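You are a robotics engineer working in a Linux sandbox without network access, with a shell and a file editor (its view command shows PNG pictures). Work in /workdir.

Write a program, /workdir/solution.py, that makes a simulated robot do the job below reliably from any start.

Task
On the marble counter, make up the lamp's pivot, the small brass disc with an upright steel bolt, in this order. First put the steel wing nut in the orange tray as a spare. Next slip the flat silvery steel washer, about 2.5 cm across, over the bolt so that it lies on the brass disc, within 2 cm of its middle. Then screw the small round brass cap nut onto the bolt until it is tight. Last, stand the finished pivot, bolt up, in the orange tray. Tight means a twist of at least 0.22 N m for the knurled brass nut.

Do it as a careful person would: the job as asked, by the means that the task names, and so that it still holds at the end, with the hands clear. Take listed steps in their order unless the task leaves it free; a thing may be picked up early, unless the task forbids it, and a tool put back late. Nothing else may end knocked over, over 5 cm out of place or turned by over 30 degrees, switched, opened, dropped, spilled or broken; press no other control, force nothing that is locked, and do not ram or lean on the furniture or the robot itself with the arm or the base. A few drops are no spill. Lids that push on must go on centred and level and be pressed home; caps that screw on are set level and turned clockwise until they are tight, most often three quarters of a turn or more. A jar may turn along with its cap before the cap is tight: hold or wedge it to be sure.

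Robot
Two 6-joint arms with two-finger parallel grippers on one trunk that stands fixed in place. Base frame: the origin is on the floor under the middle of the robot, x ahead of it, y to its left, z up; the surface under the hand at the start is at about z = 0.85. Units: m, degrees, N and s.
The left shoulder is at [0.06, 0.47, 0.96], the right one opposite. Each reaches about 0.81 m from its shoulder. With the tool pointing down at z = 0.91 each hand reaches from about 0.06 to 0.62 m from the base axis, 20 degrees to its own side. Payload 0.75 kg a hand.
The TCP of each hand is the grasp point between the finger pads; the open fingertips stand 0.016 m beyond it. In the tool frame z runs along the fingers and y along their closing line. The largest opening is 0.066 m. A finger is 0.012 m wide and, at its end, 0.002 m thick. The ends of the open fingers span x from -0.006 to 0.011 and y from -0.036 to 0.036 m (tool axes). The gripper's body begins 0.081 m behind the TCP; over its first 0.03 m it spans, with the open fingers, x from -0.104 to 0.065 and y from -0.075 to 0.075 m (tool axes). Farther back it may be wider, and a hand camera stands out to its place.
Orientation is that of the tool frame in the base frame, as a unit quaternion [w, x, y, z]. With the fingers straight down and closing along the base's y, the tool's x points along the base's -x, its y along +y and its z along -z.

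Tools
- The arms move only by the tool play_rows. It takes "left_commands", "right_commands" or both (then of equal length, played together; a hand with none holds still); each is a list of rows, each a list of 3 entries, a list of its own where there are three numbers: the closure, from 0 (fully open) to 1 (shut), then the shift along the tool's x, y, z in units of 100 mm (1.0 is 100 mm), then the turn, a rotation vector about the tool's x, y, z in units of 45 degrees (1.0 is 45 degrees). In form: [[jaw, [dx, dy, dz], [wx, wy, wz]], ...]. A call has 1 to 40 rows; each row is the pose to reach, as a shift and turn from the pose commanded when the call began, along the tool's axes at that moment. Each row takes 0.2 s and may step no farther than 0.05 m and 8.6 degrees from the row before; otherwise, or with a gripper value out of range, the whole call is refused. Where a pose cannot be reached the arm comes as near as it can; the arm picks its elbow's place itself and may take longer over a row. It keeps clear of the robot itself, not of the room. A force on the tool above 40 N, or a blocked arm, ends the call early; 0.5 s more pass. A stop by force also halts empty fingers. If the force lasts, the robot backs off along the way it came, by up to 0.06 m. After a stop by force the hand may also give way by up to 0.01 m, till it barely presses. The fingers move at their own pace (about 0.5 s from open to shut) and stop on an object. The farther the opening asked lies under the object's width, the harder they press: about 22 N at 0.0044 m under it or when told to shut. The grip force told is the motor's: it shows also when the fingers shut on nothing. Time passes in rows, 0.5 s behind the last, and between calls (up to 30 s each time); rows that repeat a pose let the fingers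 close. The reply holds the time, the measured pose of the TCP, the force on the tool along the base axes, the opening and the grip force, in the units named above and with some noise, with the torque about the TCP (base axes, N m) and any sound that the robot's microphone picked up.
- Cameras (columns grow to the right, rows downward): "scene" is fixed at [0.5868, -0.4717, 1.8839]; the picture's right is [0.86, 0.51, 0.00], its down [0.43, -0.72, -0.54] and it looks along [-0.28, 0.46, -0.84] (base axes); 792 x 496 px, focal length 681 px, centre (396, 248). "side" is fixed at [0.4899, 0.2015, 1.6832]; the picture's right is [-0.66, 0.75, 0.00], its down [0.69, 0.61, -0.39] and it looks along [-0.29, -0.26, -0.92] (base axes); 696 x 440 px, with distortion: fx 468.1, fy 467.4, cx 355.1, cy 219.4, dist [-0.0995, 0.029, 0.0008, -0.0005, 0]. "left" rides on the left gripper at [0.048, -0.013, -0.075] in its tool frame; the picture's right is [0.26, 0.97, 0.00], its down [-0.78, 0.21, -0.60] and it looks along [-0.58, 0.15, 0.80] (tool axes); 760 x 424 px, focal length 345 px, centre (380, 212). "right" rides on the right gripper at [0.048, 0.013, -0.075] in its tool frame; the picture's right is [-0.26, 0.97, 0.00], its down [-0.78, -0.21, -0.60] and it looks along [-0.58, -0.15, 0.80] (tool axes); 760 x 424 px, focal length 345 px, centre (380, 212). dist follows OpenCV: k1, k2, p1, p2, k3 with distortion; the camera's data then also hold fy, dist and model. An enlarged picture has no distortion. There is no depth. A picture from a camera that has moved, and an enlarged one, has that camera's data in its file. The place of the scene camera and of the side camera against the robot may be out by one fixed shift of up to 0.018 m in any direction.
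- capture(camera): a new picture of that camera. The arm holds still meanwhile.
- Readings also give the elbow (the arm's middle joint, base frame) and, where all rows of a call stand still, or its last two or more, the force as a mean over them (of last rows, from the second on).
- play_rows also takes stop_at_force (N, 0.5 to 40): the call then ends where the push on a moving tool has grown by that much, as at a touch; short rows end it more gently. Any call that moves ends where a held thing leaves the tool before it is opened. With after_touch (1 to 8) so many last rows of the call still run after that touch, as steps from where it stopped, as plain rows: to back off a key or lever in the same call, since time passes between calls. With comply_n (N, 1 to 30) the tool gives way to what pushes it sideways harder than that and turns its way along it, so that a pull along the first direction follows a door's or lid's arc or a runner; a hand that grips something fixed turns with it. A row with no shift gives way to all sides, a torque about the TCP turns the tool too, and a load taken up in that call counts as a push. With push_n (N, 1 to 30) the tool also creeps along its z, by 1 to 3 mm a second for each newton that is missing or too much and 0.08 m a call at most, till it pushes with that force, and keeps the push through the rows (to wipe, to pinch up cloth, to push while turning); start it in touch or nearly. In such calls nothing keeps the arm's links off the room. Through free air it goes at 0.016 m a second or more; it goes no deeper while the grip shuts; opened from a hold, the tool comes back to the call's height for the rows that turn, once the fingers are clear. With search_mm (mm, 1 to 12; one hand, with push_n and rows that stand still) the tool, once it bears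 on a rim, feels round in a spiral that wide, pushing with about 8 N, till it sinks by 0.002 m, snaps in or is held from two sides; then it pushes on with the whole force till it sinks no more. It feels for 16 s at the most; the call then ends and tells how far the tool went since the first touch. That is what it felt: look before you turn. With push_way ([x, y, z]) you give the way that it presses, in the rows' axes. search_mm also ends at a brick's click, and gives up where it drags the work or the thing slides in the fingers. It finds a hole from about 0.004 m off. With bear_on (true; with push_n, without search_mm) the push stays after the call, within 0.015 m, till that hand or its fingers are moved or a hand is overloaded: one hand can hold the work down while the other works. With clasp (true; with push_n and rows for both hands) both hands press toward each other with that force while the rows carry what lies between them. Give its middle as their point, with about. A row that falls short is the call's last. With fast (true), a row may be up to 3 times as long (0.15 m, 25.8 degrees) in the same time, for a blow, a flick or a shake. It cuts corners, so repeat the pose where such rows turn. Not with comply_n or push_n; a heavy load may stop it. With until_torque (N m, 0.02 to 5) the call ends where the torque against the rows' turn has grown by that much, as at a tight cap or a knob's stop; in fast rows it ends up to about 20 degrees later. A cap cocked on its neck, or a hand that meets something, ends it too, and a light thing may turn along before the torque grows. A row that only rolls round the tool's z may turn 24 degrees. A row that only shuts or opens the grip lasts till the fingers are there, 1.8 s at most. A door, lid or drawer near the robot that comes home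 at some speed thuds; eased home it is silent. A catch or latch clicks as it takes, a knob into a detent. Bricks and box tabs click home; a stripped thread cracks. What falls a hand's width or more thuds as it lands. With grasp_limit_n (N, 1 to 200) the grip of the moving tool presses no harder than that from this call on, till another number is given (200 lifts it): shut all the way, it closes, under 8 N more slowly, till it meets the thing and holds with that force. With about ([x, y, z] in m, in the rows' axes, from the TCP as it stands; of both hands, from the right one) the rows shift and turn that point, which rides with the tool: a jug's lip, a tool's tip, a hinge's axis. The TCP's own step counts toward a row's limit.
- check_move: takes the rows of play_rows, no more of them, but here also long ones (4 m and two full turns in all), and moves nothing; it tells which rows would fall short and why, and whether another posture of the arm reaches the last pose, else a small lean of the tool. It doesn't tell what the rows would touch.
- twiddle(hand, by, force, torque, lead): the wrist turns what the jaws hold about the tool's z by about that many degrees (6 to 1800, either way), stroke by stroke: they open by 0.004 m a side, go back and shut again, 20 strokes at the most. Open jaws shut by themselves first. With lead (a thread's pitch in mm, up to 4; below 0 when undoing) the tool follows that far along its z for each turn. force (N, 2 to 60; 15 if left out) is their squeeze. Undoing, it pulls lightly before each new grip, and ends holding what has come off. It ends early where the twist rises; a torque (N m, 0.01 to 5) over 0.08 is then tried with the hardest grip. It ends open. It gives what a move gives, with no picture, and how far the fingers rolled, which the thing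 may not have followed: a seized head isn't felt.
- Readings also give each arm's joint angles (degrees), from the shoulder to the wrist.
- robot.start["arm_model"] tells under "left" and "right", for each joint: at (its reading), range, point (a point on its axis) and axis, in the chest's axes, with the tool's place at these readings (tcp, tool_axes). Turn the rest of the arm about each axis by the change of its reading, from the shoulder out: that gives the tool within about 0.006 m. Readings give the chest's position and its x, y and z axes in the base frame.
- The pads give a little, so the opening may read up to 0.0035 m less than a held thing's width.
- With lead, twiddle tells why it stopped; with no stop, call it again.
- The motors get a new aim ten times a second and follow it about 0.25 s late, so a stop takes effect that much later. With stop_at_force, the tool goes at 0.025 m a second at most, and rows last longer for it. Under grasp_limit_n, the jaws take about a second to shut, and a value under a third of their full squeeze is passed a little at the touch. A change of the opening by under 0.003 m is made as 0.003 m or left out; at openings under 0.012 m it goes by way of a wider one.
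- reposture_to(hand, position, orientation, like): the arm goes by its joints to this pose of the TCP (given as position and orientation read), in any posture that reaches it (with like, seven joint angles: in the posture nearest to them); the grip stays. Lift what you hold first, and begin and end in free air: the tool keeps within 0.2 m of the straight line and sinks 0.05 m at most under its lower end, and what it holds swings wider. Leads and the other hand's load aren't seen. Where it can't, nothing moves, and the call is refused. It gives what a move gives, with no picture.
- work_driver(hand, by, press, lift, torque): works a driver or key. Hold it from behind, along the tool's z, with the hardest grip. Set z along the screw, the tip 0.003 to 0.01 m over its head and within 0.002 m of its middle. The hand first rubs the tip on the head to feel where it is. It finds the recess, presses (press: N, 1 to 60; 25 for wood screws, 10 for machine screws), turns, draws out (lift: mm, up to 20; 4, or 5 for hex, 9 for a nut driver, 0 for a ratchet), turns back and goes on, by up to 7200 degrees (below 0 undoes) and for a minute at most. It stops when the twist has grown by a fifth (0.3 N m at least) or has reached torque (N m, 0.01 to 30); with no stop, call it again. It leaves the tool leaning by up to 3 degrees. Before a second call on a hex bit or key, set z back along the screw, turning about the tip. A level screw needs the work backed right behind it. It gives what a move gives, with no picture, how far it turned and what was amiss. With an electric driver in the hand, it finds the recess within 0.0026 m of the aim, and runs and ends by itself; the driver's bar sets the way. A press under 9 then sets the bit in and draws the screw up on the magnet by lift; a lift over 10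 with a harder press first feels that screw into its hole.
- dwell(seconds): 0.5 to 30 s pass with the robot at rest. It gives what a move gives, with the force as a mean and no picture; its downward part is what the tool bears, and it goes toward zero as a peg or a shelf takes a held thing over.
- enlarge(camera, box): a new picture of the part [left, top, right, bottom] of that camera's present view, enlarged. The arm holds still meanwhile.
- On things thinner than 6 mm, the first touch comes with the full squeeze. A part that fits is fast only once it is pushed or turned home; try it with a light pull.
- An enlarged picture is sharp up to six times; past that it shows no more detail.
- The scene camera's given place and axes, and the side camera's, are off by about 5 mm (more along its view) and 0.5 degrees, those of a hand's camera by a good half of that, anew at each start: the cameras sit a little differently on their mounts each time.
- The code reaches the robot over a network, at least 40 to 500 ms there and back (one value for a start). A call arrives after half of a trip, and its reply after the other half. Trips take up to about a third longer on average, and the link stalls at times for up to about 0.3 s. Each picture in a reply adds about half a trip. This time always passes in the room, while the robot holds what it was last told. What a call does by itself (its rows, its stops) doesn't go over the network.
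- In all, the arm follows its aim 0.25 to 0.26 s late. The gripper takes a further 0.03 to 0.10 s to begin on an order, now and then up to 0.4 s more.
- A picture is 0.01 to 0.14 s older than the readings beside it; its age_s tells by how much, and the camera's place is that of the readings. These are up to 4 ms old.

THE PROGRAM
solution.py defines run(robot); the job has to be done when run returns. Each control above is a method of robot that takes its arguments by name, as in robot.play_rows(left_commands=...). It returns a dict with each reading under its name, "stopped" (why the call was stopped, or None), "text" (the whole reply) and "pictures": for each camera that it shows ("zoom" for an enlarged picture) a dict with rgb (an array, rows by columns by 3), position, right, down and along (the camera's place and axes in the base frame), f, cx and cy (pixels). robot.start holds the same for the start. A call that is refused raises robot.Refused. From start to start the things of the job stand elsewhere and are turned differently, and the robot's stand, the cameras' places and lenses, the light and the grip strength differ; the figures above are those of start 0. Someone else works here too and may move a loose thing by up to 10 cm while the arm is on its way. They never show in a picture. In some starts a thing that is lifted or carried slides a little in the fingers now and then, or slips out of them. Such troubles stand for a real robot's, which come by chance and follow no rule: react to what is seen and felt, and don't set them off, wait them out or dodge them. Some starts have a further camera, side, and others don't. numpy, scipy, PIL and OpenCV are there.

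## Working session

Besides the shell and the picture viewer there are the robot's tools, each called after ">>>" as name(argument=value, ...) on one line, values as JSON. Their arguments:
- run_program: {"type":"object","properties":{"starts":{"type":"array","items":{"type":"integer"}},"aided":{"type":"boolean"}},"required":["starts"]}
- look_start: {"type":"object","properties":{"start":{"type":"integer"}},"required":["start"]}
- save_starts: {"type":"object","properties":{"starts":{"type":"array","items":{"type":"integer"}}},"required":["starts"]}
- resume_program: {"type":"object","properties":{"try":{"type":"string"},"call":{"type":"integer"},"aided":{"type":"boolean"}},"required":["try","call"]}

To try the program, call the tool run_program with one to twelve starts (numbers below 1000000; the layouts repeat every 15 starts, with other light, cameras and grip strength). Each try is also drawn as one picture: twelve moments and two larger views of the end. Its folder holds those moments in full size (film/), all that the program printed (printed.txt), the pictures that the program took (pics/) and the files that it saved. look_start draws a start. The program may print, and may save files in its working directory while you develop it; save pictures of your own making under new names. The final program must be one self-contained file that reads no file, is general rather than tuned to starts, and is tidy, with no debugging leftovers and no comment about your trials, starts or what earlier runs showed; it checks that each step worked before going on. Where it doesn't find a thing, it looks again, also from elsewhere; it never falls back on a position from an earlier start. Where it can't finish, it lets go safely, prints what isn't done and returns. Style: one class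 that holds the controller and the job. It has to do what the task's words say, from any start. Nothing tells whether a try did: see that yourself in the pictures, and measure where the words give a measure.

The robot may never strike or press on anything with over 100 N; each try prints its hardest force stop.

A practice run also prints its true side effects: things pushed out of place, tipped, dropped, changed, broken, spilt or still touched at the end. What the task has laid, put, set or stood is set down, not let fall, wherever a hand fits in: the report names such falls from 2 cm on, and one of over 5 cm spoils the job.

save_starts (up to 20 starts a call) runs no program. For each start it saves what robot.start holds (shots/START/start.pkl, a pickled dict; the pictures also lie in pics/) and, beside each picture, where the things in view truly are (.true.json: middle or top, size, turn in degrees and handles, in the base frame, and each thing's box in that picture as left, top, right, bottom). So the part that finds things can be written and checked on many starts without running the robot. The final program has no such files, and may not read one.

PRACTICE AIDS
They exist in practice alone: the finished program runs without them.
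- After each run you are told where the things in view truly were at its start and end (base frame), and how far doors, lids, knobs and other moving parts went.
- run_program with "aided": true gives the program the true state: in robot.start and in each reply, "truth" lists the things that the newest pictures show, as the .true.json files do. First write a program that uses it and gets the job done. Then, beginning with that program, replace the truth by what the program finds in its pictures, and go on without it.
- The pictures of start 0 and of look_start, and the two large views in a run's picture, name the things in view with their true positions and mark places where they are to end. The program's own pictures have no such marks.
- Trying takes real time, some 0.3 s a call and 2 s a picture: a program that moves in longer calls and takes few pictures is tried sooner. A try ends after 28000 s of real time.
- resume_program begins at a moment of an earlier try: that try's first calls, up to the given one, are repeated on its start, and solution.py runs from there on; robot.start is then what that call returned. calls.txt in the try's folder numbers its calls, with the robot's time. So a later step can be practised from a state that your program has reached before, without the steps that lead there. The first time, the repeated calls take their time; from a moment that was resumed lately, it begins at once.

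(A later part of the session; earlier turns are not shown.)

```bash
cd /workdir && cat src/50_handle.py
```

```text
    # ------------------------------------------------------------ choosing a way

    def strain(self, hand, tool):
        """How near to its limits a pose takes an arm: zero when easy, infinite when out of reach."""
        angles = self.angles(hand, tool)
        margins = np.array([angles["lift"] - 12, angles["bend"] - 26, angles["flex"] - 15, 115 - angles["flex"],
                            80 - angles["swivel"], 170 - abs(angles["roll"])])
        if margins.min() < 0:
            return np.inf
        return (np.maximum(1 - margins / 20, 0) ** 2).sum() + (angles["roll"] / 150) ** 2

    def gaps(self, name, points):
        """The distances from some points to each of the things other than the named one."""
        return np.array([room(points, BULKS[other], frame) for other, frame in self.others(name)] + [1.0])

    def effort(self, hand, name, tool, span):
        """The strain of a tool pose, plus a price for bringing the open hand near to other things."""
        strain = self.strain(hand, tool) if -41 < arccos(tool[2, 0]) - 90 < 46 and abs(tool[2, 1]) < 0.3 else np.inf
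        if strain == np.inf:
            return strain
        gaps = self.gaps(name, carry(tool, hand_points(hand, span)))
        return strain + 3 * (np.maximum(1 - gaps / (15 * MM), 0) ** 3).sum() if gaps.min() > 0 else np.inf

    def easiest(self, hand, name, frames, hold, span):
        """The least effort with which a hand holds a thing at one of the poses or their like; and that pose."""
        yaws = range(0, 360, 360 if name in self.fallen else 180 if name == "wing nut" else 15)
        options = [frame @ upright(yaw=yaw) for frame in frames for yaw in yaws]
        efforts = [self.effort(hand, name, option @ np.linalg.inv(hold), span) for option in options]
        return min(zip(efforts, options), key=lambda each: each[0], default=(np.inf, None))

    def plan(self, name, start, goals, to_screw=False):
        """The best hand, hold and opening for taking a thing from a start to one of the goals, or None."""
        leans = sorted((lean for lean in range(-30, 41, 10) if abs(lean) <= GRIPS[name].lean), key=abs)
        yaws = range(0, 360 if name in self.fallen else 180, 30 if name == "wing nut" else 180)
        best, least = None, np.inf
        for yaw, lean, hand in [(0, 0, "left")] if to_screw else itertools.product(yaws, leans, HANDS):
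            hold = grip_on(name, lean) @ upright(yaw=yaw)
            span = round(GRIPS[name].opening + 21 * np.sin(np.radians(yaw)) ** 2) * MM
            price = (lean / 25) ** 2 + 4 * (yaw % 180 > 0)
            for frames in ([start], goals):
                price += self.easiest(hand, name, frames, hold, span)[0] if price < least else np.inf
            if price < least:
                best, least = (hand, hold, span), price
        return best

    def free_spots(self, name, near):
        """Poses on the bare counter among the things: first those near to a place and far from what is lost."""
        def distance(place):
            return np.linalg.norm(place - near) + 3 * sum(
                max(0.0, 0.15 - np.linalg.norm(place - last)) for other, last in self.last_seen.items()
                if self.things.get(other, 0) is None)

        grid = grid_places(np.mgrid[0:MAP_SIZE[0]:30, 0:MAP_SIZE[1]:30].reshape(2, -1).T, MAP_CORNER)
        places = [place for place in grid if cv2.pointPolygonTest(self.area, place[:2], True) > -0.01
                  and not self.level(name, place) and self.gaps(name, [place]).min() > RADIUS[name] + 0.015]
        return [upright(*place, yaw) for place in sorted(places, key=distance)[:12]
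                for yaw in ((0, 120, 240) if name == "wing nut" else (0,))]

    def aloft(self, hand, tool, rise=0.0):
        """A pose drawn back along the fingers by a rise, and leaned outward as far as the arm needs to reach it."""
        tips = carry(tool, TIP)
        across = unit(np.cross(tips - self.arms[hand][0], UP))
        leaned = [turn(lean * across) @ tool[:3, :3] for lean in range(0, 40, 2)]
        options = [tips_at(tips + rise * axes[:, 2] / min(axes[2, 2], -0.5), axes) for axes in leaned]
        return next((option for option in options if self.strain(hand, option) < np.inf), options[0])

    def headroom(self, hand, tool):
        """How much higher a hand has to pass: well over everything when empty, just clear of it when loaded."""
        name = self.held[hand]
        if not name:
            return max(0.0, CLEAR_HEIGHT - carry(tool, TIP)[2])
        load = carry(self.hold, np.vstack(self.shape(name)))
        points = carry(tool, np.vstack([hand_points(hand, GRIPS[name].width * MM), load]))
        unseen = [box[5] * MM for other, frame in self.things.items() if frame is None for box in BULKS[other]]
        rise = max(0.0, max(unseen, default=0) + CLEAR_GAP - points[:, 2].min())
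        while self.gaps(name, points + rise * UP).min() < CLEAR_GAP:
            rise += 0.004
        return rise

    # ------------------------------------------------------------ handling

    def travel(self, hand, goal):
        """Rise and go across to a pose, or to a safe height over it."""
        start = self.where(hand)
        roll = self.angles(hand, goal)["roll"] - self.angles(hand, start)["roll"]
        route = [start] + path(start, goal, 0.0125, roll)
        leg, stride = (4, 0.015) if self.held[hand] else (12, 0.03)
        heights = maximum_filter1d([tool[2, 3] + self.headroom(hand, tool) for tool in route], 9)
        for k in [*range(0, len(route) - 1, leg), -1]:
            stop = self.aloft(hand, shifted(route[k], (heights[k] - route[k][2, 3]) * UP))
            if k or self.miss(hand, stop)[0][2] > 5 * MM:
                self.glide(hand, stop, stride if k else 0.012)
            lack = self.miss(hand, stop)[0][2]
            if lack > 6 * MM:
                self.nudge(hand, lack * UP)
            self.feel_hold(hand)

    def overlook(self, hand, tool):
        """Take the empty hand to where it looks down along its fingers at a tool pose; return the view."""
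        self.travel(hand, self.aloft(hand, tool, CLEAR_HEIGHT - carry(tool, TIP)[2]))
        return self.look(hand)

    def park(self, hand):
        rest = tips_at(REST[hand], pointing(0))
        if np.linalg.norm(self.miss(hand, rest)[0]) > 0.05:
            self.travel(hand, rest)

    def make_way(self, hand):
        self.park("left" if hand == "right" else "right")

    def reach_round(self, hand, name, hold, heights):
        """Lower the open fingers round a thing, with a look from each of the heights; return the height left."""
        grip = np.linalg.inv(hold)
        for height in heights:
            self.settle(hand, self.aloft(hand, self.things[name] @ grip, height), 1.5 * MM, 3 * MM)
            self.sight(self.look(hand), name)
        deeper = 3 * MM * (name == "washer")
        return self.alight(hand, shifted(self.things[name] @ grip, -deeper * UP), 6 * MM + deeper, 0.6 * MM) - deeper

    def pick(self, name, hand, hold, span):
        """Grip a thing with the given hold, and feel that it is between the fingers."""
        self.make_way(hand)
        self.things[name] = self.easiest(hand, name, [self.things[name]], hold, span)[1]
        self.opening[hand] = self.span = span
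        self.sight(self.overlook(hand, self.things[name] @ np.linalg.inv(hold)), name)
        if self.reach_round(hand, name, hold, (0.035, 0.012)) > 5 * MM:
            raise RuntimeError(f"the fingers met something over the {name}")
        self.set_opening(hand, 0.0)
        if self.width(hand) < 8 * MM:
            raise RuntimeError(f"the fingers missed the {name}")
        self.held[hand], self.hold = name, hold

    def fetch(self, name, goals, to_screw=False):
        """Pick a thing up so that it can go to one of the goals, if need be by way of a free spot; return the hand."""
        start = self.things[name]
        way = self.plan(name, start, goals(start), to_screw)
        if way is None:
            stop = next((frame for frame in self.free_spots(name, MEETING if to_screw else MEETING * [1, 0, 0])
                         if self.plan(name, start, [frame]) and self.plan(name, frame, goals(frame), to_screw)), None)
            if stop is None:
                self.lose(name, start[:3, 3])
                raise RuntimeError(f"the {name} is out of reach")
            self.put(self.fetch(name, lambda _: [stop]), [stop])
            return self.fetch(name, goals, to_screw)
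        self.pick(name, *way)
        return way[0]

    def hover(self, hand, goals, base=None):
        """Carry the held thing to over the easiest of the goals, given in a base thing's frame; return that goal."""
        origin = self.things.get(base, np.eye(4))
        effort, goal = self.easiest(hand, self.held[hand], [origin @ goal for goal in goals], self.hold, self.span)
        if effort == np.inf:
            raise RuntimeError(f"the place for the {self.held[hand]} is out of reach")
        self.travel(hand, goal @ np.linalg.inv(self.hold))
        return np.linalg.inv(origin) @ goal

    def land(self, hand, goal, base=None):
        """Line the held thing up over the base's top and lower it to the goal; return the height left."""
        top = {"tray": TRAY_RIM, "pivot": BOLT_TOP, None: 0.0}[base] - goal[2, 3]
        for last in (False, True):
            view = self.look(hand)
            self.sight_hold(view)
            if base:
                self.sight(view, base)
            tool = self.things.get(base, np.eye(4)) @ goal @ np.linalg.inv(self.hold)
            if not last:
                self.settle(hand, shifted(tool, (top + 8 * MM) * UP), 1.2 * MM)
        entry = max(top - 4 * MM, 0.0)
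        left = self.alight(hand, shifted(tool, entry * UP), top + 6 * MM - entry, 0.4 * MM if base else MM)
        return self.lower(hand, tool) if entry > MM else left

    def release(self, hand):
        """Open the fingers, lift them clear and return a view of where they were."""
        name = self.held[hand]
        if name:
            self.part_with(hand)
        self.set_opening(hand, max(self.opening[hand], self.span))
        return self.overlook(hand, self.where(hand))

    def put(self, hand, goals, base=None):
        """Set the held thing down at one of the goals, and see that it stands there."""
        name = self.held[hand]
        goal = self.hover(hand, goals, base)
        if self.land(hand, goal, base) > 6 * MM:
            raise RuntimeError(f"the {name} caught on something on its way down")
        self.feel_hold(hand)
        view = self.release(hand)
        for each in filter(None, (base, name)):
            self.sight(view, each)

    def stand_up(self, name, tilt):
        """Set a fallen thing down on a free spot, as near to upright as the hand can lean."""
        points = np.vstack(self.fallen[name])
        spots = self.free_spots(name, MEETING * [1, 0.4, 0])[:4]
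        for swing in np.linspace(min(tilt, 80), 0, 9):
            axes = turn([0, -swing, 0])
            leaning = pose(axes, -np.r_[(axes @ points.mean(0))[:2], (points @ axes[2]).min()])
            goals = [frame @ upright(yaw=yaw) @ leaning for frame in spots for yaw in range(0, 360, 30)]
            way = self.plan(name, self.things[name], goals)
            if way:
                self.pick(name, *way)
                goal = self.hover(way[0], goals)
                self.land(way[0], goal)
                self.release(way[0])
                self.lose(name, carry(goal, points.mean(0)))
                return
        self.lose(name, self.things[name][:3, 3])
        raise RuntimeError(f"the fallen {name} is out of reach")

    def find(self, name):
        """Find a thing if it is lost from sight, and stand it up if it has fallen; the wing nut may lie."""
        if name in self.fallen and name != "wing nut":
            self.lose(name, self.things[name][:3, 3])
        for _ in range(4):
            tilt = self.search(name) if self.things[name] is None else 0.0
            if not tilt or name == "wing nut":
                return
            self.stand_up(name, tilt)
        raise RuntimeError(f"the {name} does not stay upright")

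    def let_go(self, hand):
        """Set the held thing down by touch alone, right under the hand."""
        tool = self.where(hand)
        self.lower(hand, shifted(tool, -carry(tool, TIP)[2] * UP))
        self.release(hand)

    def clear_hands(self):
        """Set down whatever is carried, and lift both hands clear."""
        for hand in HANDS:
            name = self.held[hand]
            try:
                if name:
                    self.put(hand, self.free_spots(name, self.things[name][:3, 3])[:6])
                elif self.opening[hand] == 0 or self.headroom(hand, self.where(hand)) > 0.02:
                    self.release(hand)
            finally:
                if self.held[hand]:
                    self.let_go(hand)
```

```bash
cd /workdir && ls runs/028_start1019/pics | grep png | tail -40 | tr '\n' ' '; echo; ls runs/028_start1013/pics | grep png | tail -40 | tr '\n' ' '; echo; ls runs/028_start1007/pics | grep png | tr '\n' ' '; echo; cat mv.py | head -30; cat src/90_debug.py
```

```text
459_zoom.png 464_left.png 465_zoom.png 468_left.png 469_zoom.png 472_left.png 473_zoom.png 497_left.png 504_right.png 508_right.png 511_right.png 517_left.png 519_right.png 530_left.png 532_right.png 578_left.png 584_left.png 605_left.png 606_zoom.png 607_zoom.png 616_right.png 617_zoom.png 618_zoom.png 628_left.png 629_zoom.png 633_left.png 634_zoom.png 638_left.png 639_zoom.png 694_left.png 699_left.png 737_left.png 738_zoom.png 739_zoom.png 748_right.png 749_zoom.png 750_zoom.png 753_right.png 754_zoom.png 755_zoom.png 
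525_right.png 562_left.png 567_left.png 578_left.png 579_zoom.png 587_right.png 588_zoom.png 589_zoom.png 597_left.png 598_zoom.png 602_left.png 604_zoom.png 610_left.png 611_zoom.png 626_left.png 631_left.png 645_left.png 650_left.png 663_left.png 664_zoom.png 673_right.png 674_zoom.png 675_zoom.png 683_left.png 684_zoom.png 689_left.png 690_zoom.png 694_left.png 695_zoom.png 723_left.png 726_left.png 791_left.png 792_zoom.png 793_zoom.png 803_right.png 804_zoom.png 805_zoom.png 808_right.png 809_zoom.png 810_zoom.png 
000_left.png 000_right.png 000_scene.png 000_side.png 003_right.png 004_zoom.png 005_zoom.png 006_zoom.png 010_left.png 011_zoom.png 013_zoom.png 014_zoom.png 017_left.png 019_zoom.png 020_zoom.png 021_zoom.png 025_left.png 026_zoom.png 027_zoom.png 028_zoom.png 032_right.png 033_zoom.png 034_zoom.png 035_zoom.png 042_right.png 043_zoom.png 048_right.png 049_zoom.png 054_right.png 055_zoom.png 079_right.png 080_zoom.png 084_right.png 085_zoom.png 138_right.png 139_zoom.png 140_zoom.png 151_left.png 152_zoom.png 156_left.png 157_zoom.png 162_left.png 163_zoom.png 181_left.png 182_zoom.png 183_zoom.png 187_left.png 188_zoom.png 189_zoom.png 234_left.png 235_zoom.png 236_zoom.png 240_left.png 241_zoom.png 245_left.png 246_zoom.png 249_left.png 250_zoom.png 262_left.png 266_left.png 267_zoom.png 268_zoom.png 272_left.png 273_zoom.png 274_zoom.png 300_left.png 301_zoom.png 311_left.png 314_left.png 315_zoom.png 316_zoom.png 317_zoom.png 326_left.png 327_zoom.png 331_left.png 332_zoom.png 344_left.png 345_zoom.png 348_left.png 349_zoom.png 353_left.png 354_zoom.png 357_left.png 358_zoom.png 371_left.png 374_left.png 375_zoom.png 376_zoom.png 381_left.png 382_zoom.png 383_zoom.png 408_left.png 409_zoom.png 418_left.png 419_zoom.png 420_zoom.png 424_left.png 425_zoom.png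 446_left.png 447_zoom.png 448_zoom.png 459_left.png 460_zoom.png 461_zoom.png 472_left.png 473_zoom.png 474_zoom.png 484_left.png 485_zoom.png 486_zoom.png 497_left.png 498_zoom.png 499_zoom.png 509_left.png 510_zoom.png 511_zoom.png 516_left.png 517_zoom.png 520_left.png 521_zoom.png 524_left.png 525_zoom.png 535_left.png 544_right.png 547_right.png 550_right.png 555_left.png 556_zoom.png 558_right.png 568_left.png 569_zoom.png 572_right.png 609_left.png 610_zoom.png 614_left.png 615_zoom.png 624_left.png 625_zoom.png 635_right.png 636_zoom.png 637_zoom.png 645_left.png 646_zoom.png 650_left.png 651_zoom.png 655_left.png 656_zoom.png 677_left.png 681_left.png 710_left.png 711_zoom.png 712_zoom.png 722_right.png 723_zoom.png 724_zoom.png 727_right.png 728_zoom.png 729_zoom.png 
"""when did things move without being held"""
import pickle,sys,glob,numpy as np
for d in sys.argv[1:]:
    L=pickle.load(open(d+'/log.pkl','rb')); P={}; out=[]
    for i,(t,k,o) in enumerate(L):
        for x in o.get('truth',[]):
            if 'centre' not in x or x['name'] in('wing nut','washer','brass pivot disc','knurled brass nut'): continue
            key=x['name']+(str(round(x['yaw']/3)) if x['name']=='lamp arm' else ''); p=np.array(x['centre'])
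            if key in P and np.linalg.norm(p-P[key])>.0019: out.append('%d %s %.0f'%(i,key[:8],np.linalg.norm(p-P[key])*1000)); P[key]=p
            P.setdefault(key,p)
    print(d[5:],out[:12],'maxF %.0f'%max(np.linalg.norm(o[h+'_wrist_force']) for t,k,o in L if 'left_wrist_force' in o for h in('left','right')))


import pickle, time as _time, traceback, io, os, builtins
np.set_printoptions(precision=2, suppress=True, linewidth=220)
_LOG, _OUT, _FITS, _STATES, _DEPTH = [], [], [], {}, [0]
_T0 = _time.time()
_NAMES = {'tray': 'orange sponge dish', 'pivot': 'brass pivot disc', 'cap nut': 'knurled brass nut', 'washer': 'washer', 'wing nut': 'wing nut'}
def say(*a): _OUT.append('%d %s' % (len(_LOG) - 1, ' ' * _DEPTH[0]) + ' '.join(str(x) for x in a))
def print(*a): builtins.print(*a); say('##', *a)
def mm(v): return '(' + ' '.join('%.1f' % (x * 1000) for x in v) + ')'
def r1(v, d=1): return '(' + ' '.join('%.*f' % (d, x) for x in v) + ')'
def _strip(o): return dict(o, pictures={c: {k: v for k, v in p.items() if k != 'rgb'} for c, p in o['pictures'].items()})
_call = PivotJob.call
def _logged(self, tool, **k):
    if not _LOG: _LOG.append(('start', {}, _strip(self.robot.start)))
    o = _call(self, tool, **k); _LOG.append((tool, k, _strip(o)))
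    for p in o['pictures'].values(): p['n'] = len(_LOG) - 1
    extra = [l for l in o['text'].split('\n') if not l.startswith(('clock', 'left_', 'right_', 'chest', 'left joints', 'right joints', 'taken', 'stops so far')) and 'times; it has' not in l]
    if extra: say('!!', tool, ' | '.join(extra)[:400])
    return o
PivotJob.call = _logged
_view_of = view_of
def view_of(p, f): return dict(_view_of(p, f), n=p.get('n'))
_fit = fit
def fit(views, solids, frame, spread, plane=np.eye(3)):
    r = _fit(views, solids, frame, spread, plane)
    _FITS.append(dict(at=len(_LOG) - 1, views=[(v.get('n'), v['K'], v['T'].copy()) for v in views], solids=solids, frame=frame.copy(), spread=spread, plane=plane, result=(r[0].copy(),) + r[1:])); return r
_locate = locate_camera
def locate_camera(v, m):
    ok = _locate(v, m)
    if not ok: say('!! not located', v['n'])
    return ok
def truth(job, name):
    for t in job.state.get('truth', []):
        if t['name'] == _NAMES.get(name) and 'centre' in t: return '%s@%s t%d y%d' % (name[:3], r1((np.array(t['centre']) - [0, 0, .85]) * 1000, 0), t['tilt'], t['yaw'])
    return ''
def st(j, h):
    s = j.state; T = j.where(h)
    return '%s tips%s z%s r%.0f lag%s F%s w%.1f' % (h[0].upper(), mm(carry(T, TIP)), r1(np.degrees(np.arcsin(T[:2, 2]))), -s[h + '_joint angles'][6], r1((j.aim[h] - j.read(h))[:3, 3] * 1000, 0), r1(s[h + '_wrist_force'], 0), s[h + '_width'] * 1000)
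def q(): return 'q%.2f/%.2f' % _FITS[-1]['result'][1:]
def _wrap(name, tell, before=None):
    f = getattr(PivotJob, name, None)
    if f is None: return
    def g(j, *a, **k):
        n = len(_LOG)
        if before:
            say('>', name, before(j, *a), 't%.0f' % (_time.time() - _T0)); _DEPTH[0] += 1
            _STATES[max(n - 1, 0)] = pickle.dumps({k: v for k, v in j.__dict__.items() if k not in ('robot', 'state', 'marble', 'first_pictures')})
        r = 'RAISED'
        try:
            r = f(j, *a, **k); return r
        finally:
            if before: _DEPTH[0] -= 1
            try:
                if tell: say(name, 'x%d' % (len(_LOG) - n), tell(j, r, *a))
            except Exception as e: say(name, 'RAISED' if isinstance(r, str) else repr(e), q())
    setattr(PivotJob, name, g)
for _n in ('survey', 'stow_wing_nut', 'lay_washer', 'screw_nut', 'start_nut', 'run_nut_down', 'tighten', 'stow_pivot', 'withdraw', 'clear_hands', 'put', 'pick', 'let_go', 'search', 'stand_up'):
    _wrap(_n, None, lambda j, *a: ' '.join(str(x) for x in a if isinstance(x, (str, int))))
_wrap('survey', lambda j, r: ' '.join('%s%s' % (n, mm(f[:2, 3]) if f is not None else None) for n, f in j.things.items()))
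_wrap('travel', lambda j, r, h, g: st(j, h) + ' ' + truth(j, j.held[h]))
_wrap('settle', lambda j, r, h, g, *a: 'miss' + mm(j.miss(h, g)[0]) + ' ' + st(j, h))
_wrap('lower', lambda j, r, h, g, *a: 'miss' + mm(j.miss(h, g)[0]) + ' ' + st(j, h) + ' ' + truth(j, j.held[h]))
_wrap('press', lambda j, r, h, f: '%g ' % f + st(j, h))
_wrap('set_opening', lambda j, r, h, o: st(j, h) + ' grip%.0f' % j.state[h + '_grip_force'])
_wrap('stroke', lambda j, r, *a: truth(j, 'cap nut') + ' ' + truth(j, 'pivot'))
_wrap('sight', lambda j, r, v, n, *a: '%s %s at%s moved%s %s' % (n, q(), mm(j.things[n][:2, 3]), mm((_FITS[-1]['result'][0] - _FITS[-1]['frame'])[:2, 3]), truth(j, n)) + (' ' + truth(j, 'cap nut') if n == 'pivot' and 'cap nut' not in j.things else ''))
_wrap('sight_hold', lambda j, r, v: '%s hold%s up%s %s' % (q(), mm(j.hold[:3, 3]), r1(np.degrees(np.arcsin(j.hold[:2, 2]))), truth(j, j.held[v['hand']])))
_wrap('pivot_follows', lambda j, r: '%s stays %.2f follows %.2f %s' % (r, _FITS[-2]['result'][1], _FITS[-1]['result'][1], truth(j, 'pivot')))
_wrap('twist', lambda j, r, a: r1([(np.array(o['left_wrist_torque']) - o['right_wrist_torque']) @ a / 2 for _, _, o in _LOG[-14:] if o.get('right_grip_force', 0) > 5], 2) + st(j, 'left'))
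_wrap('seek_fallen', lambda j, r, v, n: '%s tilt %.0f %s %s' % (n, r, j.things[n] is not None and mm(j.things[n][:3, 3]), truth(j, n)))
_wrap('seek', lambda j, r, v, n: '%s %s %s %s' % (n, q(), j.things[n] is not None and mm(j.things[n][:3, 3]), truth(j, n)))
_wrap('nut_height', lambda j, r, v: '%s %.1f' % (q(), r * 1000))
def resume(robot, folder, n):
    j = PivotJob.__new__(PivotJob); d = pickle.load(open('/workdir/runs/%s/debug.pkl' % folder, 'rb'))
    j.__dict__.update(pickle.loads(d['states'][n]), robot=robot, state=robot.start, first_pictures=d['first'], marble=tuple(m.astype(np.float32) for m in d['marble'])); return j
def run(robot):
    j = None
    try:
        if 'experiment' in globals():
            j = prepare(robot); experiment(j)
        else:
            j = PivotJob(robot); j.work()
    except Exception: print(traceback.format_exc())
    say('real time %.0f' % (_time.time() - _T0), 'clock', j and j.state['clock'])
    open('out.txt', 'w').write('\n'.join(_OUT) + '\n')
    pickle.dump(_LOG, open('log.pkl', 'wb'))
    pickle.dump(dict(fits=_FITS, states=_STATES, first=j.first_pictures, marble=j.marble and [m.astype(np.float16) for m in j.marble]), open('debug.pkl', 'wb'))
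```

```bash
cd /workdir && cat src/30_arm.py; cat src/40_look.py
```

```text
# ---------------------------------------------------------------- the job

STATIONS = [("right", 0.29, -0.16, 0), ("left", 0.29, 0.03, -15), ("left", 0.29, 0.12, -5),
            ("left", 0.29, 0.22, 0), ("right", 0.29, -0.04, 15)]    # hand, x, y and yaw for an overview
REST = {"left": (0.25, 0.38, 0.16), "right": (0.25, -0.38, 0.16)}
MEETING = np.array([0.37, 0.15, 0.055])     # where both hands can work on the pivot at once
CLEAR_HEIGHT = 0.1                          # of empty fingertips on their way
CLEAR_GAP = 0.018                           # round a carried thing on its way
TRAY_FLOOR, TRAY_RIM = 3 * MM, 22 * MM
TRAY_INSIDE = np.array([56, 36]) * MM       # half the length and width
DISC_TOP, BOLT_TOP, THREAD_END = 5 * MM, 60 * MM, 49 * MM
PITCH = 1.5 * MM
TIGHT = 0.22                                # N m
WRIST_STOP = 160.0                          # degrees of roll to either side


class PivotJob:
    """Controls both arms and does the job. A step that goes wrong raises RuntimeError and is tried again."""

    def __init__(self, robot):
        self.robot = robot
        self.state = robot.start
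        self.first_pictures = robot.start["pictures"]
        self.arms = {hand: arm_of(robot.start, hand) for hand in HANDS}
        self.aim = {hand: self.read(hand) for hand in HANDS}
        self.opening = dict.fromkeys(HANDS, OPENING)
        self.error = {hand: upright(z=-COUNTER_HEIGHT) for hand in HANDS}
        self.read_mount, self.mount = {}, {}    # each camera's pose in its tool frame, as told and as measured
        self.marble = None                      # the map of the marble's pattern
        self.area = None                        # the part of the counter where things may be set down
        self.things = {}                        # each loose thing's pose; None while it is lost from sight
        self.last_seen = {}                     # where each lost thing was
        self.losses = collections.Counter()     # how often each thing has been lost
        self.fallen = {}                        # the shape of each fallen thing, in an upright frame under its grip
        self.held = dict.fromkeys(HANDS)        # the name of what each hand carries
        self.hold = None                        # the carried thing's pose in the tool frame
        self.span = OPENING                     # the opening with which it was taken

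    # ------------------------------------------------------------ the arms

    def call(self, tool, **arguments):
        reply = getattr(self.robot, tool)(**arguments)
        if "left_position" in reply:
            self.state = reply
        return reply

    def read(self, hand):
        """A tool's pose as the motors tell it."""
        w, x, y, z = self.state[hand + "_orientation"]
        return pose(Rotation.from_quat([x, y, z, w]).as_matrix(), self.state[hand + "_position"])

    def corrected(self, hand, read):
        """The true pose that goes with a read one."""
        error = self.error[hand]
        return pose(error[:3, :3] @ read[:3, :3], read[:3, 3] + error[:3, 3])

    def as_read(self, hand, frame):
        """The read pose that goes with a true one."""
        error = self.error[hand]
        return pose(error[:3, :3].T @ frame[:3, :3], frame[:3, 3] - error[:3, 3])

    def where(self, hand):
        return self.corrected(hand, self.read(hand))

    def width(self, hand):
        return self.state[hand + "_width"]

    def angles(self, hand, tool):
        return posture(self.arms[hand], self.as_read(hand, tool))

    def miss(self, hand, goal):
        """The shift of the fingertips and the turn that are still lacking."""
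        now = self.where(hand)
        return carry(goal, TIP) - carry(now, TIP), turn_of(goal[:3, :3] @ now[:3, :3].T)

    def play(self, hand, aims):
        """Send read poses as rows; tell whether they ran to their end. If not, the arm is aimed at where it is."""
        for first in range(0, len(aims), 40):
            batch = aims[first:first + 40]
            steps = [np.linalg.inv(self.aim[hand]) @ aim for aim in batch]
            rows = [[1 - self.opening[hand] / OPENING, (step[:3, 3] * 10).tolist(),
                     (turn_of(step[:3, :3]) / 45).tolist()] for step in steps]
            reply = self.call("play_rows", **{hand + "_commands": rows})
            self.aim[hand] = batch[-1]
            if reply["stopped"] or "out of reach" in reply["text"]:
                self.aim[hand] = self.read(hand)
                if not reply["stopped"]:
                    self.call("reposture_to", hand=hand, position=reply[hand + "_position"],
                              orientation=reply[hand + "_orientation"], like=reply[hand + "_joint angles"])
                return False
        return True

    def taut(self, hand, goal):
        """The aim with the shoulder's friction taken up toward a read pose; and whether the shoulder lifts."""
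        arm, aim = self.arms[hand], self.aim[hand]
        now, aimed, wanted = (posture(arm, tool)["lift"] for tool in (self.read(hand), aim, goal))
        least = min(0.25, 0.35 / sag(arm, aim))
        if wanted > now + least:
            return swung(arm, aim, max(0.0, now + sag(arm, aim) - aimed)), True
        return swung(arm, aim, min(0.0, now - aimed) if wanted < now - least else 0.0), False

    def relax(self, hand):
        """Aim the shoulder at the middle of its friction, so that a small load moves it neither way."""
        arm, aim = self.arms[hand], self.aim[hand]
        now, aimed = (posture(arm, tool)["lift"] for tool in (self.read(hand), aim))
        self.play(hand, [swung(arm, aim, now + sag(arm, aim) / 3 - aimed)])

    def glide(self, hand, goal, stride=0.03):
        """Go straight to about a pose; the soft joints leave the tool some millimetres off."""
        arm, goal = self.arms[hand], self.as_read(hand, goal)
        for pace in (stride, stride / 3):
            start, lifting = self.taut(hand, goal)
            aims = path(start, swung(arm, goal, sag(arm, goal) * lifting), pace)
            if self.play(hand, [start] + aims + aims[-1:]):
                return
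        raise RuntimeError(f"the {hand} hand was stopped on its way")

    def nudge(self, hand, shift, spin=(0, 0, 0), dip=0.0):
        """Move the fingertips on from where they are, keeping the joints' lag; then dip by the shoulder alone."""
        arm, lever = self.arms[hand], self.aim[hand][:3, :3] @ TIP
        step = np.r_[shift + lever - turn(spin) @ lever, spin]
        start, _ = self.taut(hand, raised(arm, nudged(self.read(hand), step), -dip))
        aims = path(start, raised(arm, nudged(start, step), -dip), 0.01)
        if not self.play(hand, [start] + aims + aims[-1:]):
            raise RuntimeError(f"the {hand} hand was stopped")

    def settle(self, hand, goal, across, height=2 * MM):
        """Work the tool onto a pose in free air, against the joints' friction, growing less choosy."""
        for patience in np.linspace(1, 2.5, 20):
            shift, spin = self.miss(hand, goal)
            if max(np.linalg.norm(shift[:2]) / across, abs(shift[2]) / height, np.linalg.norm(spin)) < patience:
                return
            self.nudge(hand, shift - np.clip(0.3 * shift, -2 * MM, 2 * MM), spin - np.clip(0.5 * spin, -0.4, 0.4))

    def press(self, hand, force):
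        """Bear down harder by so many newtons, without dragging sideways."""
        tool, step = self.read(hand), np.zeros(6)
        for point, axis, stiffness in posture(self.arms[hand], tool)["joints"]:
            motion = np.cross(axis, tool[:3, 3] - point)
            step -= np.r_[motion, np.degrees(axis)] * motion[2] * force / stiffness
        self.play(hand, path(self.aim[hand], nudged(self.aim[hand], step), 0.005))

    def lower(self, hand, goal, steer=True):
        """Ease the tool down to a pose, or until it touches something; return the height that is left.

        The shoulder leads and the other joints follow only as far as it has gone, so a stall does not drag."""
        stalled = sunk = 0.0
        for _ in range(60):
            shift, spin = self.miss(hand, goal)
            if shift[2] > -0.9 * MM:
                break
            drop = min(2.5 * MM, -shift[2])
            self.nudge(hand, steer * np.r_[0.5 * shift[:2], -sunk], steer * 0.3 * spin, drop - steer * sunk)
            sunk = self.miss(hand, goal)[0][2] - shift[2]
            stalled = stalled + drop if sunk < 0.25 * drop else 0.0
            push = self.state[hand + "_wrist_force"][2]
            if stalled > np.interp(push, [7, 14], [11 * MM, 0]):
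                self.press(hand, min(-3, 8 - push))
                break
        return -self.miss(hand, goal)[0][2]

    def alight(self, hand, goal, height, across):
        """Line up at a height over a pose and sink onto it by the shoulder alone, anew if the tool drifts off."""
        def over(rise):
            return self.corrected(hand, raised(self.arms[hand], self.as_read(hand, goal), rise))

        for patience in np.linspace(1.4, 3, 7):
            self.settle(hand, over(height), across)
            self.lower(hand, over(0.55 * height), steer=False)
            if np.linalg.norm(self.miss(hand, over(-self.miss(hand, goal)[0][2]))[0]) < patience * across:
                break
        return self.lower(hand, goal, steer=False)

    def roll(self, hand, angle, pitch=0.0, pace=20.0):
        """Turn the tool round its own z, clockwise if above zero, following a thread's pitch."""
        parts = np.linspace(0, angle, int(abs(angle) / pace) + 2)[1:]
        if not self.play(hand, [self.aim[hand] @ upright(z=pitch * part / 360, yaw=part) for part in parts]):
            raise RuntimeError(f"the {hand} wrist was stopped")

    def set_opening(self, hand, opening):
        self.opening[hand] = opening
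        self.play(hand, [self.aim[hand]] * 2)

    # ------------------------------------------------------------ looking

    def hand_view(self, hand, picture):
        """The view of a hand's picture, posed by the readings and that hand's last known error."""
        read = camera_pose(picture) @ np.linalg.inv(self.read_mount[hand])
        return dict(view_of(picture, self.corrected(hand, read) @ self.mount[hand]), hand=hand, read=read)

    def learn_error(self, view):
        """Take the gap between a located view and its readings as that hand's present error."""
        hand, read = view["hand"], view["read"]
        true = view["T"] @ np.linalg.inv(self.mount[hand])
        self.error[hand] = pose(true[:3, :3] @ read[:3, :3].T, true[:3, 3] - read[:3, 3])

    def capture(self, hand):
        """A picture taken once the arm has come to rest."""
        self.call("dwell", seconds=0.5)
        return self.call("capture", camera=hand)["pictures"][hand]

    def enlarge(self, hand, middle, zoom):
        rows, columns = self.first_pictures[hand]["rgb"].shape[:2]
        half = np.array([columns, rows]) / 2 / zoom
        middle = np.clip(middle, half, [columns, rows] - half)
        box = [int(round(value)) for value in np.r_[middle - half, middle + half]]
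        return self.call("enlarge", camera=hand, box=box)["pictures"]["zoom"]

    def tiles(self, hand):
        """Two enlarged pictures that cover the middle of a hand's view."""
        wide = self.first_pictures[hand]
        return [self.enlarge(hand, [wide["cx"], wide["cy"] * row], 2.0) for row in (0.5, 1.3)]

    def look(self, hand):
        """A view from a hand, which also tells where that hand truly is."""
        picture = self.capture(hand)
        self.read_mount[hand] = np.linalg.inv(self.read(hand)) @ camera_pose(picture)
        view = self.hand_view(hand, picture)
        if locate_camera(view, self.marble):
            self.learn_error(view)
        return view

    def close_up(self, view, point, span):
        """An enlarged view of what lies within span around a point of a hand's present view."""
        depth = (point - view["T"][:3, 3]) @ view["T"][:3, 2]
        zoom = view["rgb"].shape[0] * depth / (view["K"][0, 0] * span)
        if zoom < 1.3:
            return view
        return self.hand_view(view["hand"], self.enlarge(view["hand"], project(view, point), min(zoom, 6)))

    def find_mount(self, hand):
        """Measure how the camera sits against the fingertips; tell first how clearly they showed."""
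        wide = self.first_pictures[hand]
        picture = self.enlarge(hand, [wide["cx"], wide["cy"] - 0.16 * wide["f"]], 2.0)
        read_mount = np.linalg.inv(self.read(hand)) @ camera_pose(picture)
        mount, clear = mount_by_fingers(view_of(picture, read_mount), self.width(hand))
        return clear, read_mount, mount

    def survey(self):
        """Photograph the counter from both hands, map the marble and spot the things."""
        shots, mounts = [], {hand: [] for hand in HANDS}
        for hand, x, y, yaw in STATIONS:
            self.glide(hand, pose(pointing(yaw, -8), (x, y, 0.18)))
            shots.append((hand, self.capture(hand), self.tiles(hand)))
            mounts[hand].append(self.find_mount(hand))
        for hand in HANDS:
            _, self.read_mount[hand], self.mount[hand] = max(mounts[hand], key=lambda each: each[0])
        wides = tie_together([dict(self.hand_view(hand, wide), tiles=tiles) for hand, wide, tiles in shots])
        self.marble = mosaic(wides)
        views = []
        for wide in wides:
            self.learn_error(wide)
            views += [self.hand_view(wide["hand"], tile) for tile in wide["tiles"]]
        views = [view for view in views if locate_camera(view, self.marble)]
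        self.things = {}
        for name in RADIUS:
            self.things[name] = spot(name, views, functools.partial(self.likely, name))
        found = [frame for frame in self.things.values() if frame is not None]
        if len(found) < 3:
            raise RuntimeError("the counter does not show clearly")
        scale = true_scale(views, self.things)
        middle = np.mean([frame[:3, 3] for frame in found], axis=0)
        for frame in [view["T"] for view in wides + views] + found:
            frame[:3, 3] = middle + scale * (frame[:3, 3] - middle)
        self.area = cv2.convexHull(np.float32([frame[:2, 3] for frame in found]))
        self.marble = mosaic(wides + views)
        for wide in wides:
            self.learn_error(wide)

    def others(self, name):
        return [(other, frame) for other, frame in self.things.items() if other != name and frame is not None]

    def likely(self, name, place):
        """Whether a thing may rest at that place: near where it was, within reach, and apart from the others."""
        near = np.linalg.norm((place - self.last_seen.get(name, place))[:2]) < 0.16
        within_reach = 0.2 < place[0] < 0.62 and -0.26 < place[1] < 0.34
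        apart = all(np.linalg.norm((place - frame[:3, 3])[:2]) > 14 * MM for other, frame in self.others(name)
                    if "tray" not in (name, other) and {name, other} != {"washer", "pivot"})
        return near and within_reach and apart and place[2] > self.level(name, place) - 6 * MM

    def level(self, name, place):
        """The height of what a thing stands on at that place."""
        heights = [0.0]
        for other, frame in self.others(name):
            x, y, _ = np.abs(carry(np.linalg.inv(frame), place))
            if other == "tray" and x < 56 * MM and y < 36 * MM:
                heights.append(TRAY_FLOOR)
            if other == "pivot" and np.hypot(x, y) < RADIUS["pivot"] and name != "tray":
                heights.append(frame[2, 3] + DISC_TOP)
        return max(heights)

    def shape(self, name):
        return self.fallen.get(name, SHAPES[name])

    def lose(self, name, place):
        """Note that a thing is not at the place where it should be."""
        self.things[name], self.last_seen[name] = None, place
        self.fallen.pop(name, None)
        self.losses[name] += 1

    def inspect(self, view, name, frame, slack):
        """A thing's pose near a frame by a close-up of a hand's present view, or None if it is not there."""
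        hand, fallen = view["hand"], self.fallen.get(name)
        close = self.close_up(view, carry(frame, np.vstack(self.shape(name)).mean(0)), 2 * RADIUS[name] + 0.03)
        if self.held[hand]:
            load = carry(self.where(hand) @ self.hold, np.vstack(self.shape(self.held[hand])))
            cv2.fillConvexPoly(unhidden(close), cv2.convexHull(np.int32(project(close, load))), 0)
        first = refit(name, [close], frame, slack, fallen)
        frame, quality, seen = max(first, refit(name, [close], first[0], slack, fallen), key=lambda each: each[1])
        partly_hidden = fallen or frame[2, 3] >= DISC_TOP
        return frame if quality > GOOD_FIT[name] - (0.18 if partly_hidden else 0.1) or not seen else None

    def seek(self, views, name):
        """Spot a lost thing, taken as upright, in a hand's present view and its parts.

        That is left out for the cap nut, which looks alike any way up, and at times for what keeps getting lost."""
        doubtful = name == "cap nut" or name in TILTS and self.losses[name] % 3 == 0
        frame = None if doubtful else spot(name, views, functools.partial(self.likely, name))
        if frame is not None:
            frame[2, 3] = self.level(name, frame[:3, 3])
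            self.things[name] = self.inspect(views[0], name, frame, 5 * MM)

    def seek_fallen(self, views, name):
        """Spot a lost thing that may lie any way up; return its tilt if it has fallen over."""
        frame = spot_fallen(name, views, functools.partial(self.likely, name))
        if frame is None:
            return 0.0
        tilt, height = arccos(frame[2, 2]), GRIPS[name].height * MM * UP
        foot, yaw = carry(frame, height) - height, heading(frame[:, 0 if name == "wing nut" else 2])
        if tilt < (30 if name == "cap nut" else 7):
            self.things[name] = upright(*frame[:2, 3], self.level(name, foot), yaw)
            return 0.0
        self.things[name] = upright(*foot, yaw)
        self.fallen[name] = [carry(np.linalg.inv(self.things[name]) @ frame, solid) for solid in ALL_ROUND[name]]
        return tilt

    def search(self, name):
        """Look for a lost thing from one place after another; return its tilt if it has fallen over."""
        stations = sorted(STATIONS, key=lambda station: abs(station[2] - self.last_seen.get(name, MEETING)[1]))
        for ahead, height in ((0, 0.18), (0.08, 0.14), (-0.05, 0.14)):
            views, tilt = [], 0.0
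            for hand, x, y, yaw in stations:
                self.make_way(hand)
                self.opening[hand] = OPENING
                self.travel(hand, pose(pointing(yaw, -8), (x + ahead, y, height)))
                wide = self.look(hand)
                views += [self.hand_view(hand, tile) for tile in self.tiles(hand)]
                self.seek([wide] + views[-2:], name)
                if self.things[name] is None and name in TILTS and len(views) in (6, 10):
                    tilt = self.seek_fallen(views, name)
                if self.things[name] is not None:
                    return tilt
        self.last_seen.pop(name, None)
        raise RuntimeError(f"the {name} is nowhere to be seen")

    def sight(self, view, name, slack=4 * MM):
        """Correct a thing's pose by a hand's present view, and make sure that it is still there."""
        expected = self.things[name]
        self.things[name] = self.inspect(view, name, expected, slack)
        if self.things[name] is None:
            self.lose(name, expected[:3, 3])
            self.seek([view], name)
            raise RuntimeError(f"the {name} is not where it was expected")

    def part_with(self, hand):
        """Note that the carried thing should now stand right under the hand."""
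        name, self.held[hand] = self.held[hand], None
        frame = self.where(hand) @ self.hold
        self.things[name] = upright(*frame[:2, 3], self.level(name, frame[:3, 3]), heading(frame[:, 0]))

    def feel_hold(self, hand):
        """Make sure that the fingers have not shut on nothing."""
        name = self.held[hand]
        if name and self.width(hand) < 5 * MM:
            self.part_with(hand)
            raise RuntimeError(f"the {name} has slipped from the fingers")

    def sight_hold(self, view):
        """Measure how a thing that was taken upright now lies in the fingers."""
        hand = view["hand"]
        self.feel_hold(hand)
        name, tool = self.held[hand], self.where(hand)
        if name in self.fallen:
            return
        pinch = upright(z=GRIPS[name].height * MM)
        top = SHAPES["bolt end"][0] if "cap nut" in self.things else SHAPES["cap nut"][0] + THREAD_END * UP
        solids = [solid - pinch[:3, 3] for solid in SHAPES[name] + [top] * (name == "pivot")]
        close = self.close_up(view, carry(tool @ self.hold @ pinch, np.vstack(solids).mean(0)), 2 * RADIUS[name] + 0.03)
        spread = np.array([4 * MM, 0, 6 * MM * (name != "washer"), 0, 15 * (name != "cap nut")])
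        fits = [fit([close], solids, tool @ self.hold @ pinch, spread * part, tool[:3, :3]) for part in (0.3, 1)]
        frame = max(fits, key=lambda each: each[1])[0]
        frame, quality, _ = fit([close], solids, frame, spread / 5 + [0, 0.7 * MM, 0, 0, 0], tool[:3, :3])
        if quality < GOOD_FIT[name] / 2:
            raise RuntimeError(f"the {name} does not sit well in the fingers")
        self.hold = np.linalg.inv(tool) @ frame @ np.linalg.inv(pinch)
```

```bash
cd /workdir && cat > sheet.py <<'E'
import sys,cv2,numpy as np
out,run=sys.argv[1:3]; ims=[]
for n in sys.argv[3:]:
    im=cv2.resize(cv2.imread('runs/%s/pics/%s.png'%(run,n)),(506,282),interpolation=cv2.INTER_AREA); cv2.putText(im,n,(5,18),0,.6,(0,255,0),2); ims.append(im)
while len(ims)%3: ims.append(0*ims[0])
cv2.imwrite(out,np.vstack([np.hstack(ims[i:i+3]) for i in range(0,len(ims),3)]))
E
python3 sheet.py /tmp/s1019.png 028_start1019 532_right 578_left 584_left 605_left 606_zoom 607_zoom
python3 sheet.py /tmp/s1007.png 028_start1007 272_left 300_left 301_zoom 311_left 314_left 315_zoom 316_zoom 317_zoom 326_left 331_left 344_left 345_zoom
python3 sheet.py /tmp/s1013.png 028_start1013 610_left 626_left 631_left 645_left 650_left 663_left
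sed -n '/^631 /,/^645 /p' runs/028_start1013/calls.txt
```

```text
631 890.3 s play_rows
632 891.6 s play_rows
633 892.9 s dwell
634 893.2 s capture
635 893.7 s enlarge
636 895.6 s play_rows
637 896.9 s play_rows
638 898.2 s dwell
639 898.4 s capture
640 898.9 s enlarge
641 900.3 s play_rows
642 901.6 s play_rows
643 903.0 s play_rows
644 904.4 s play_rows
645 905.8 s play_rows
```

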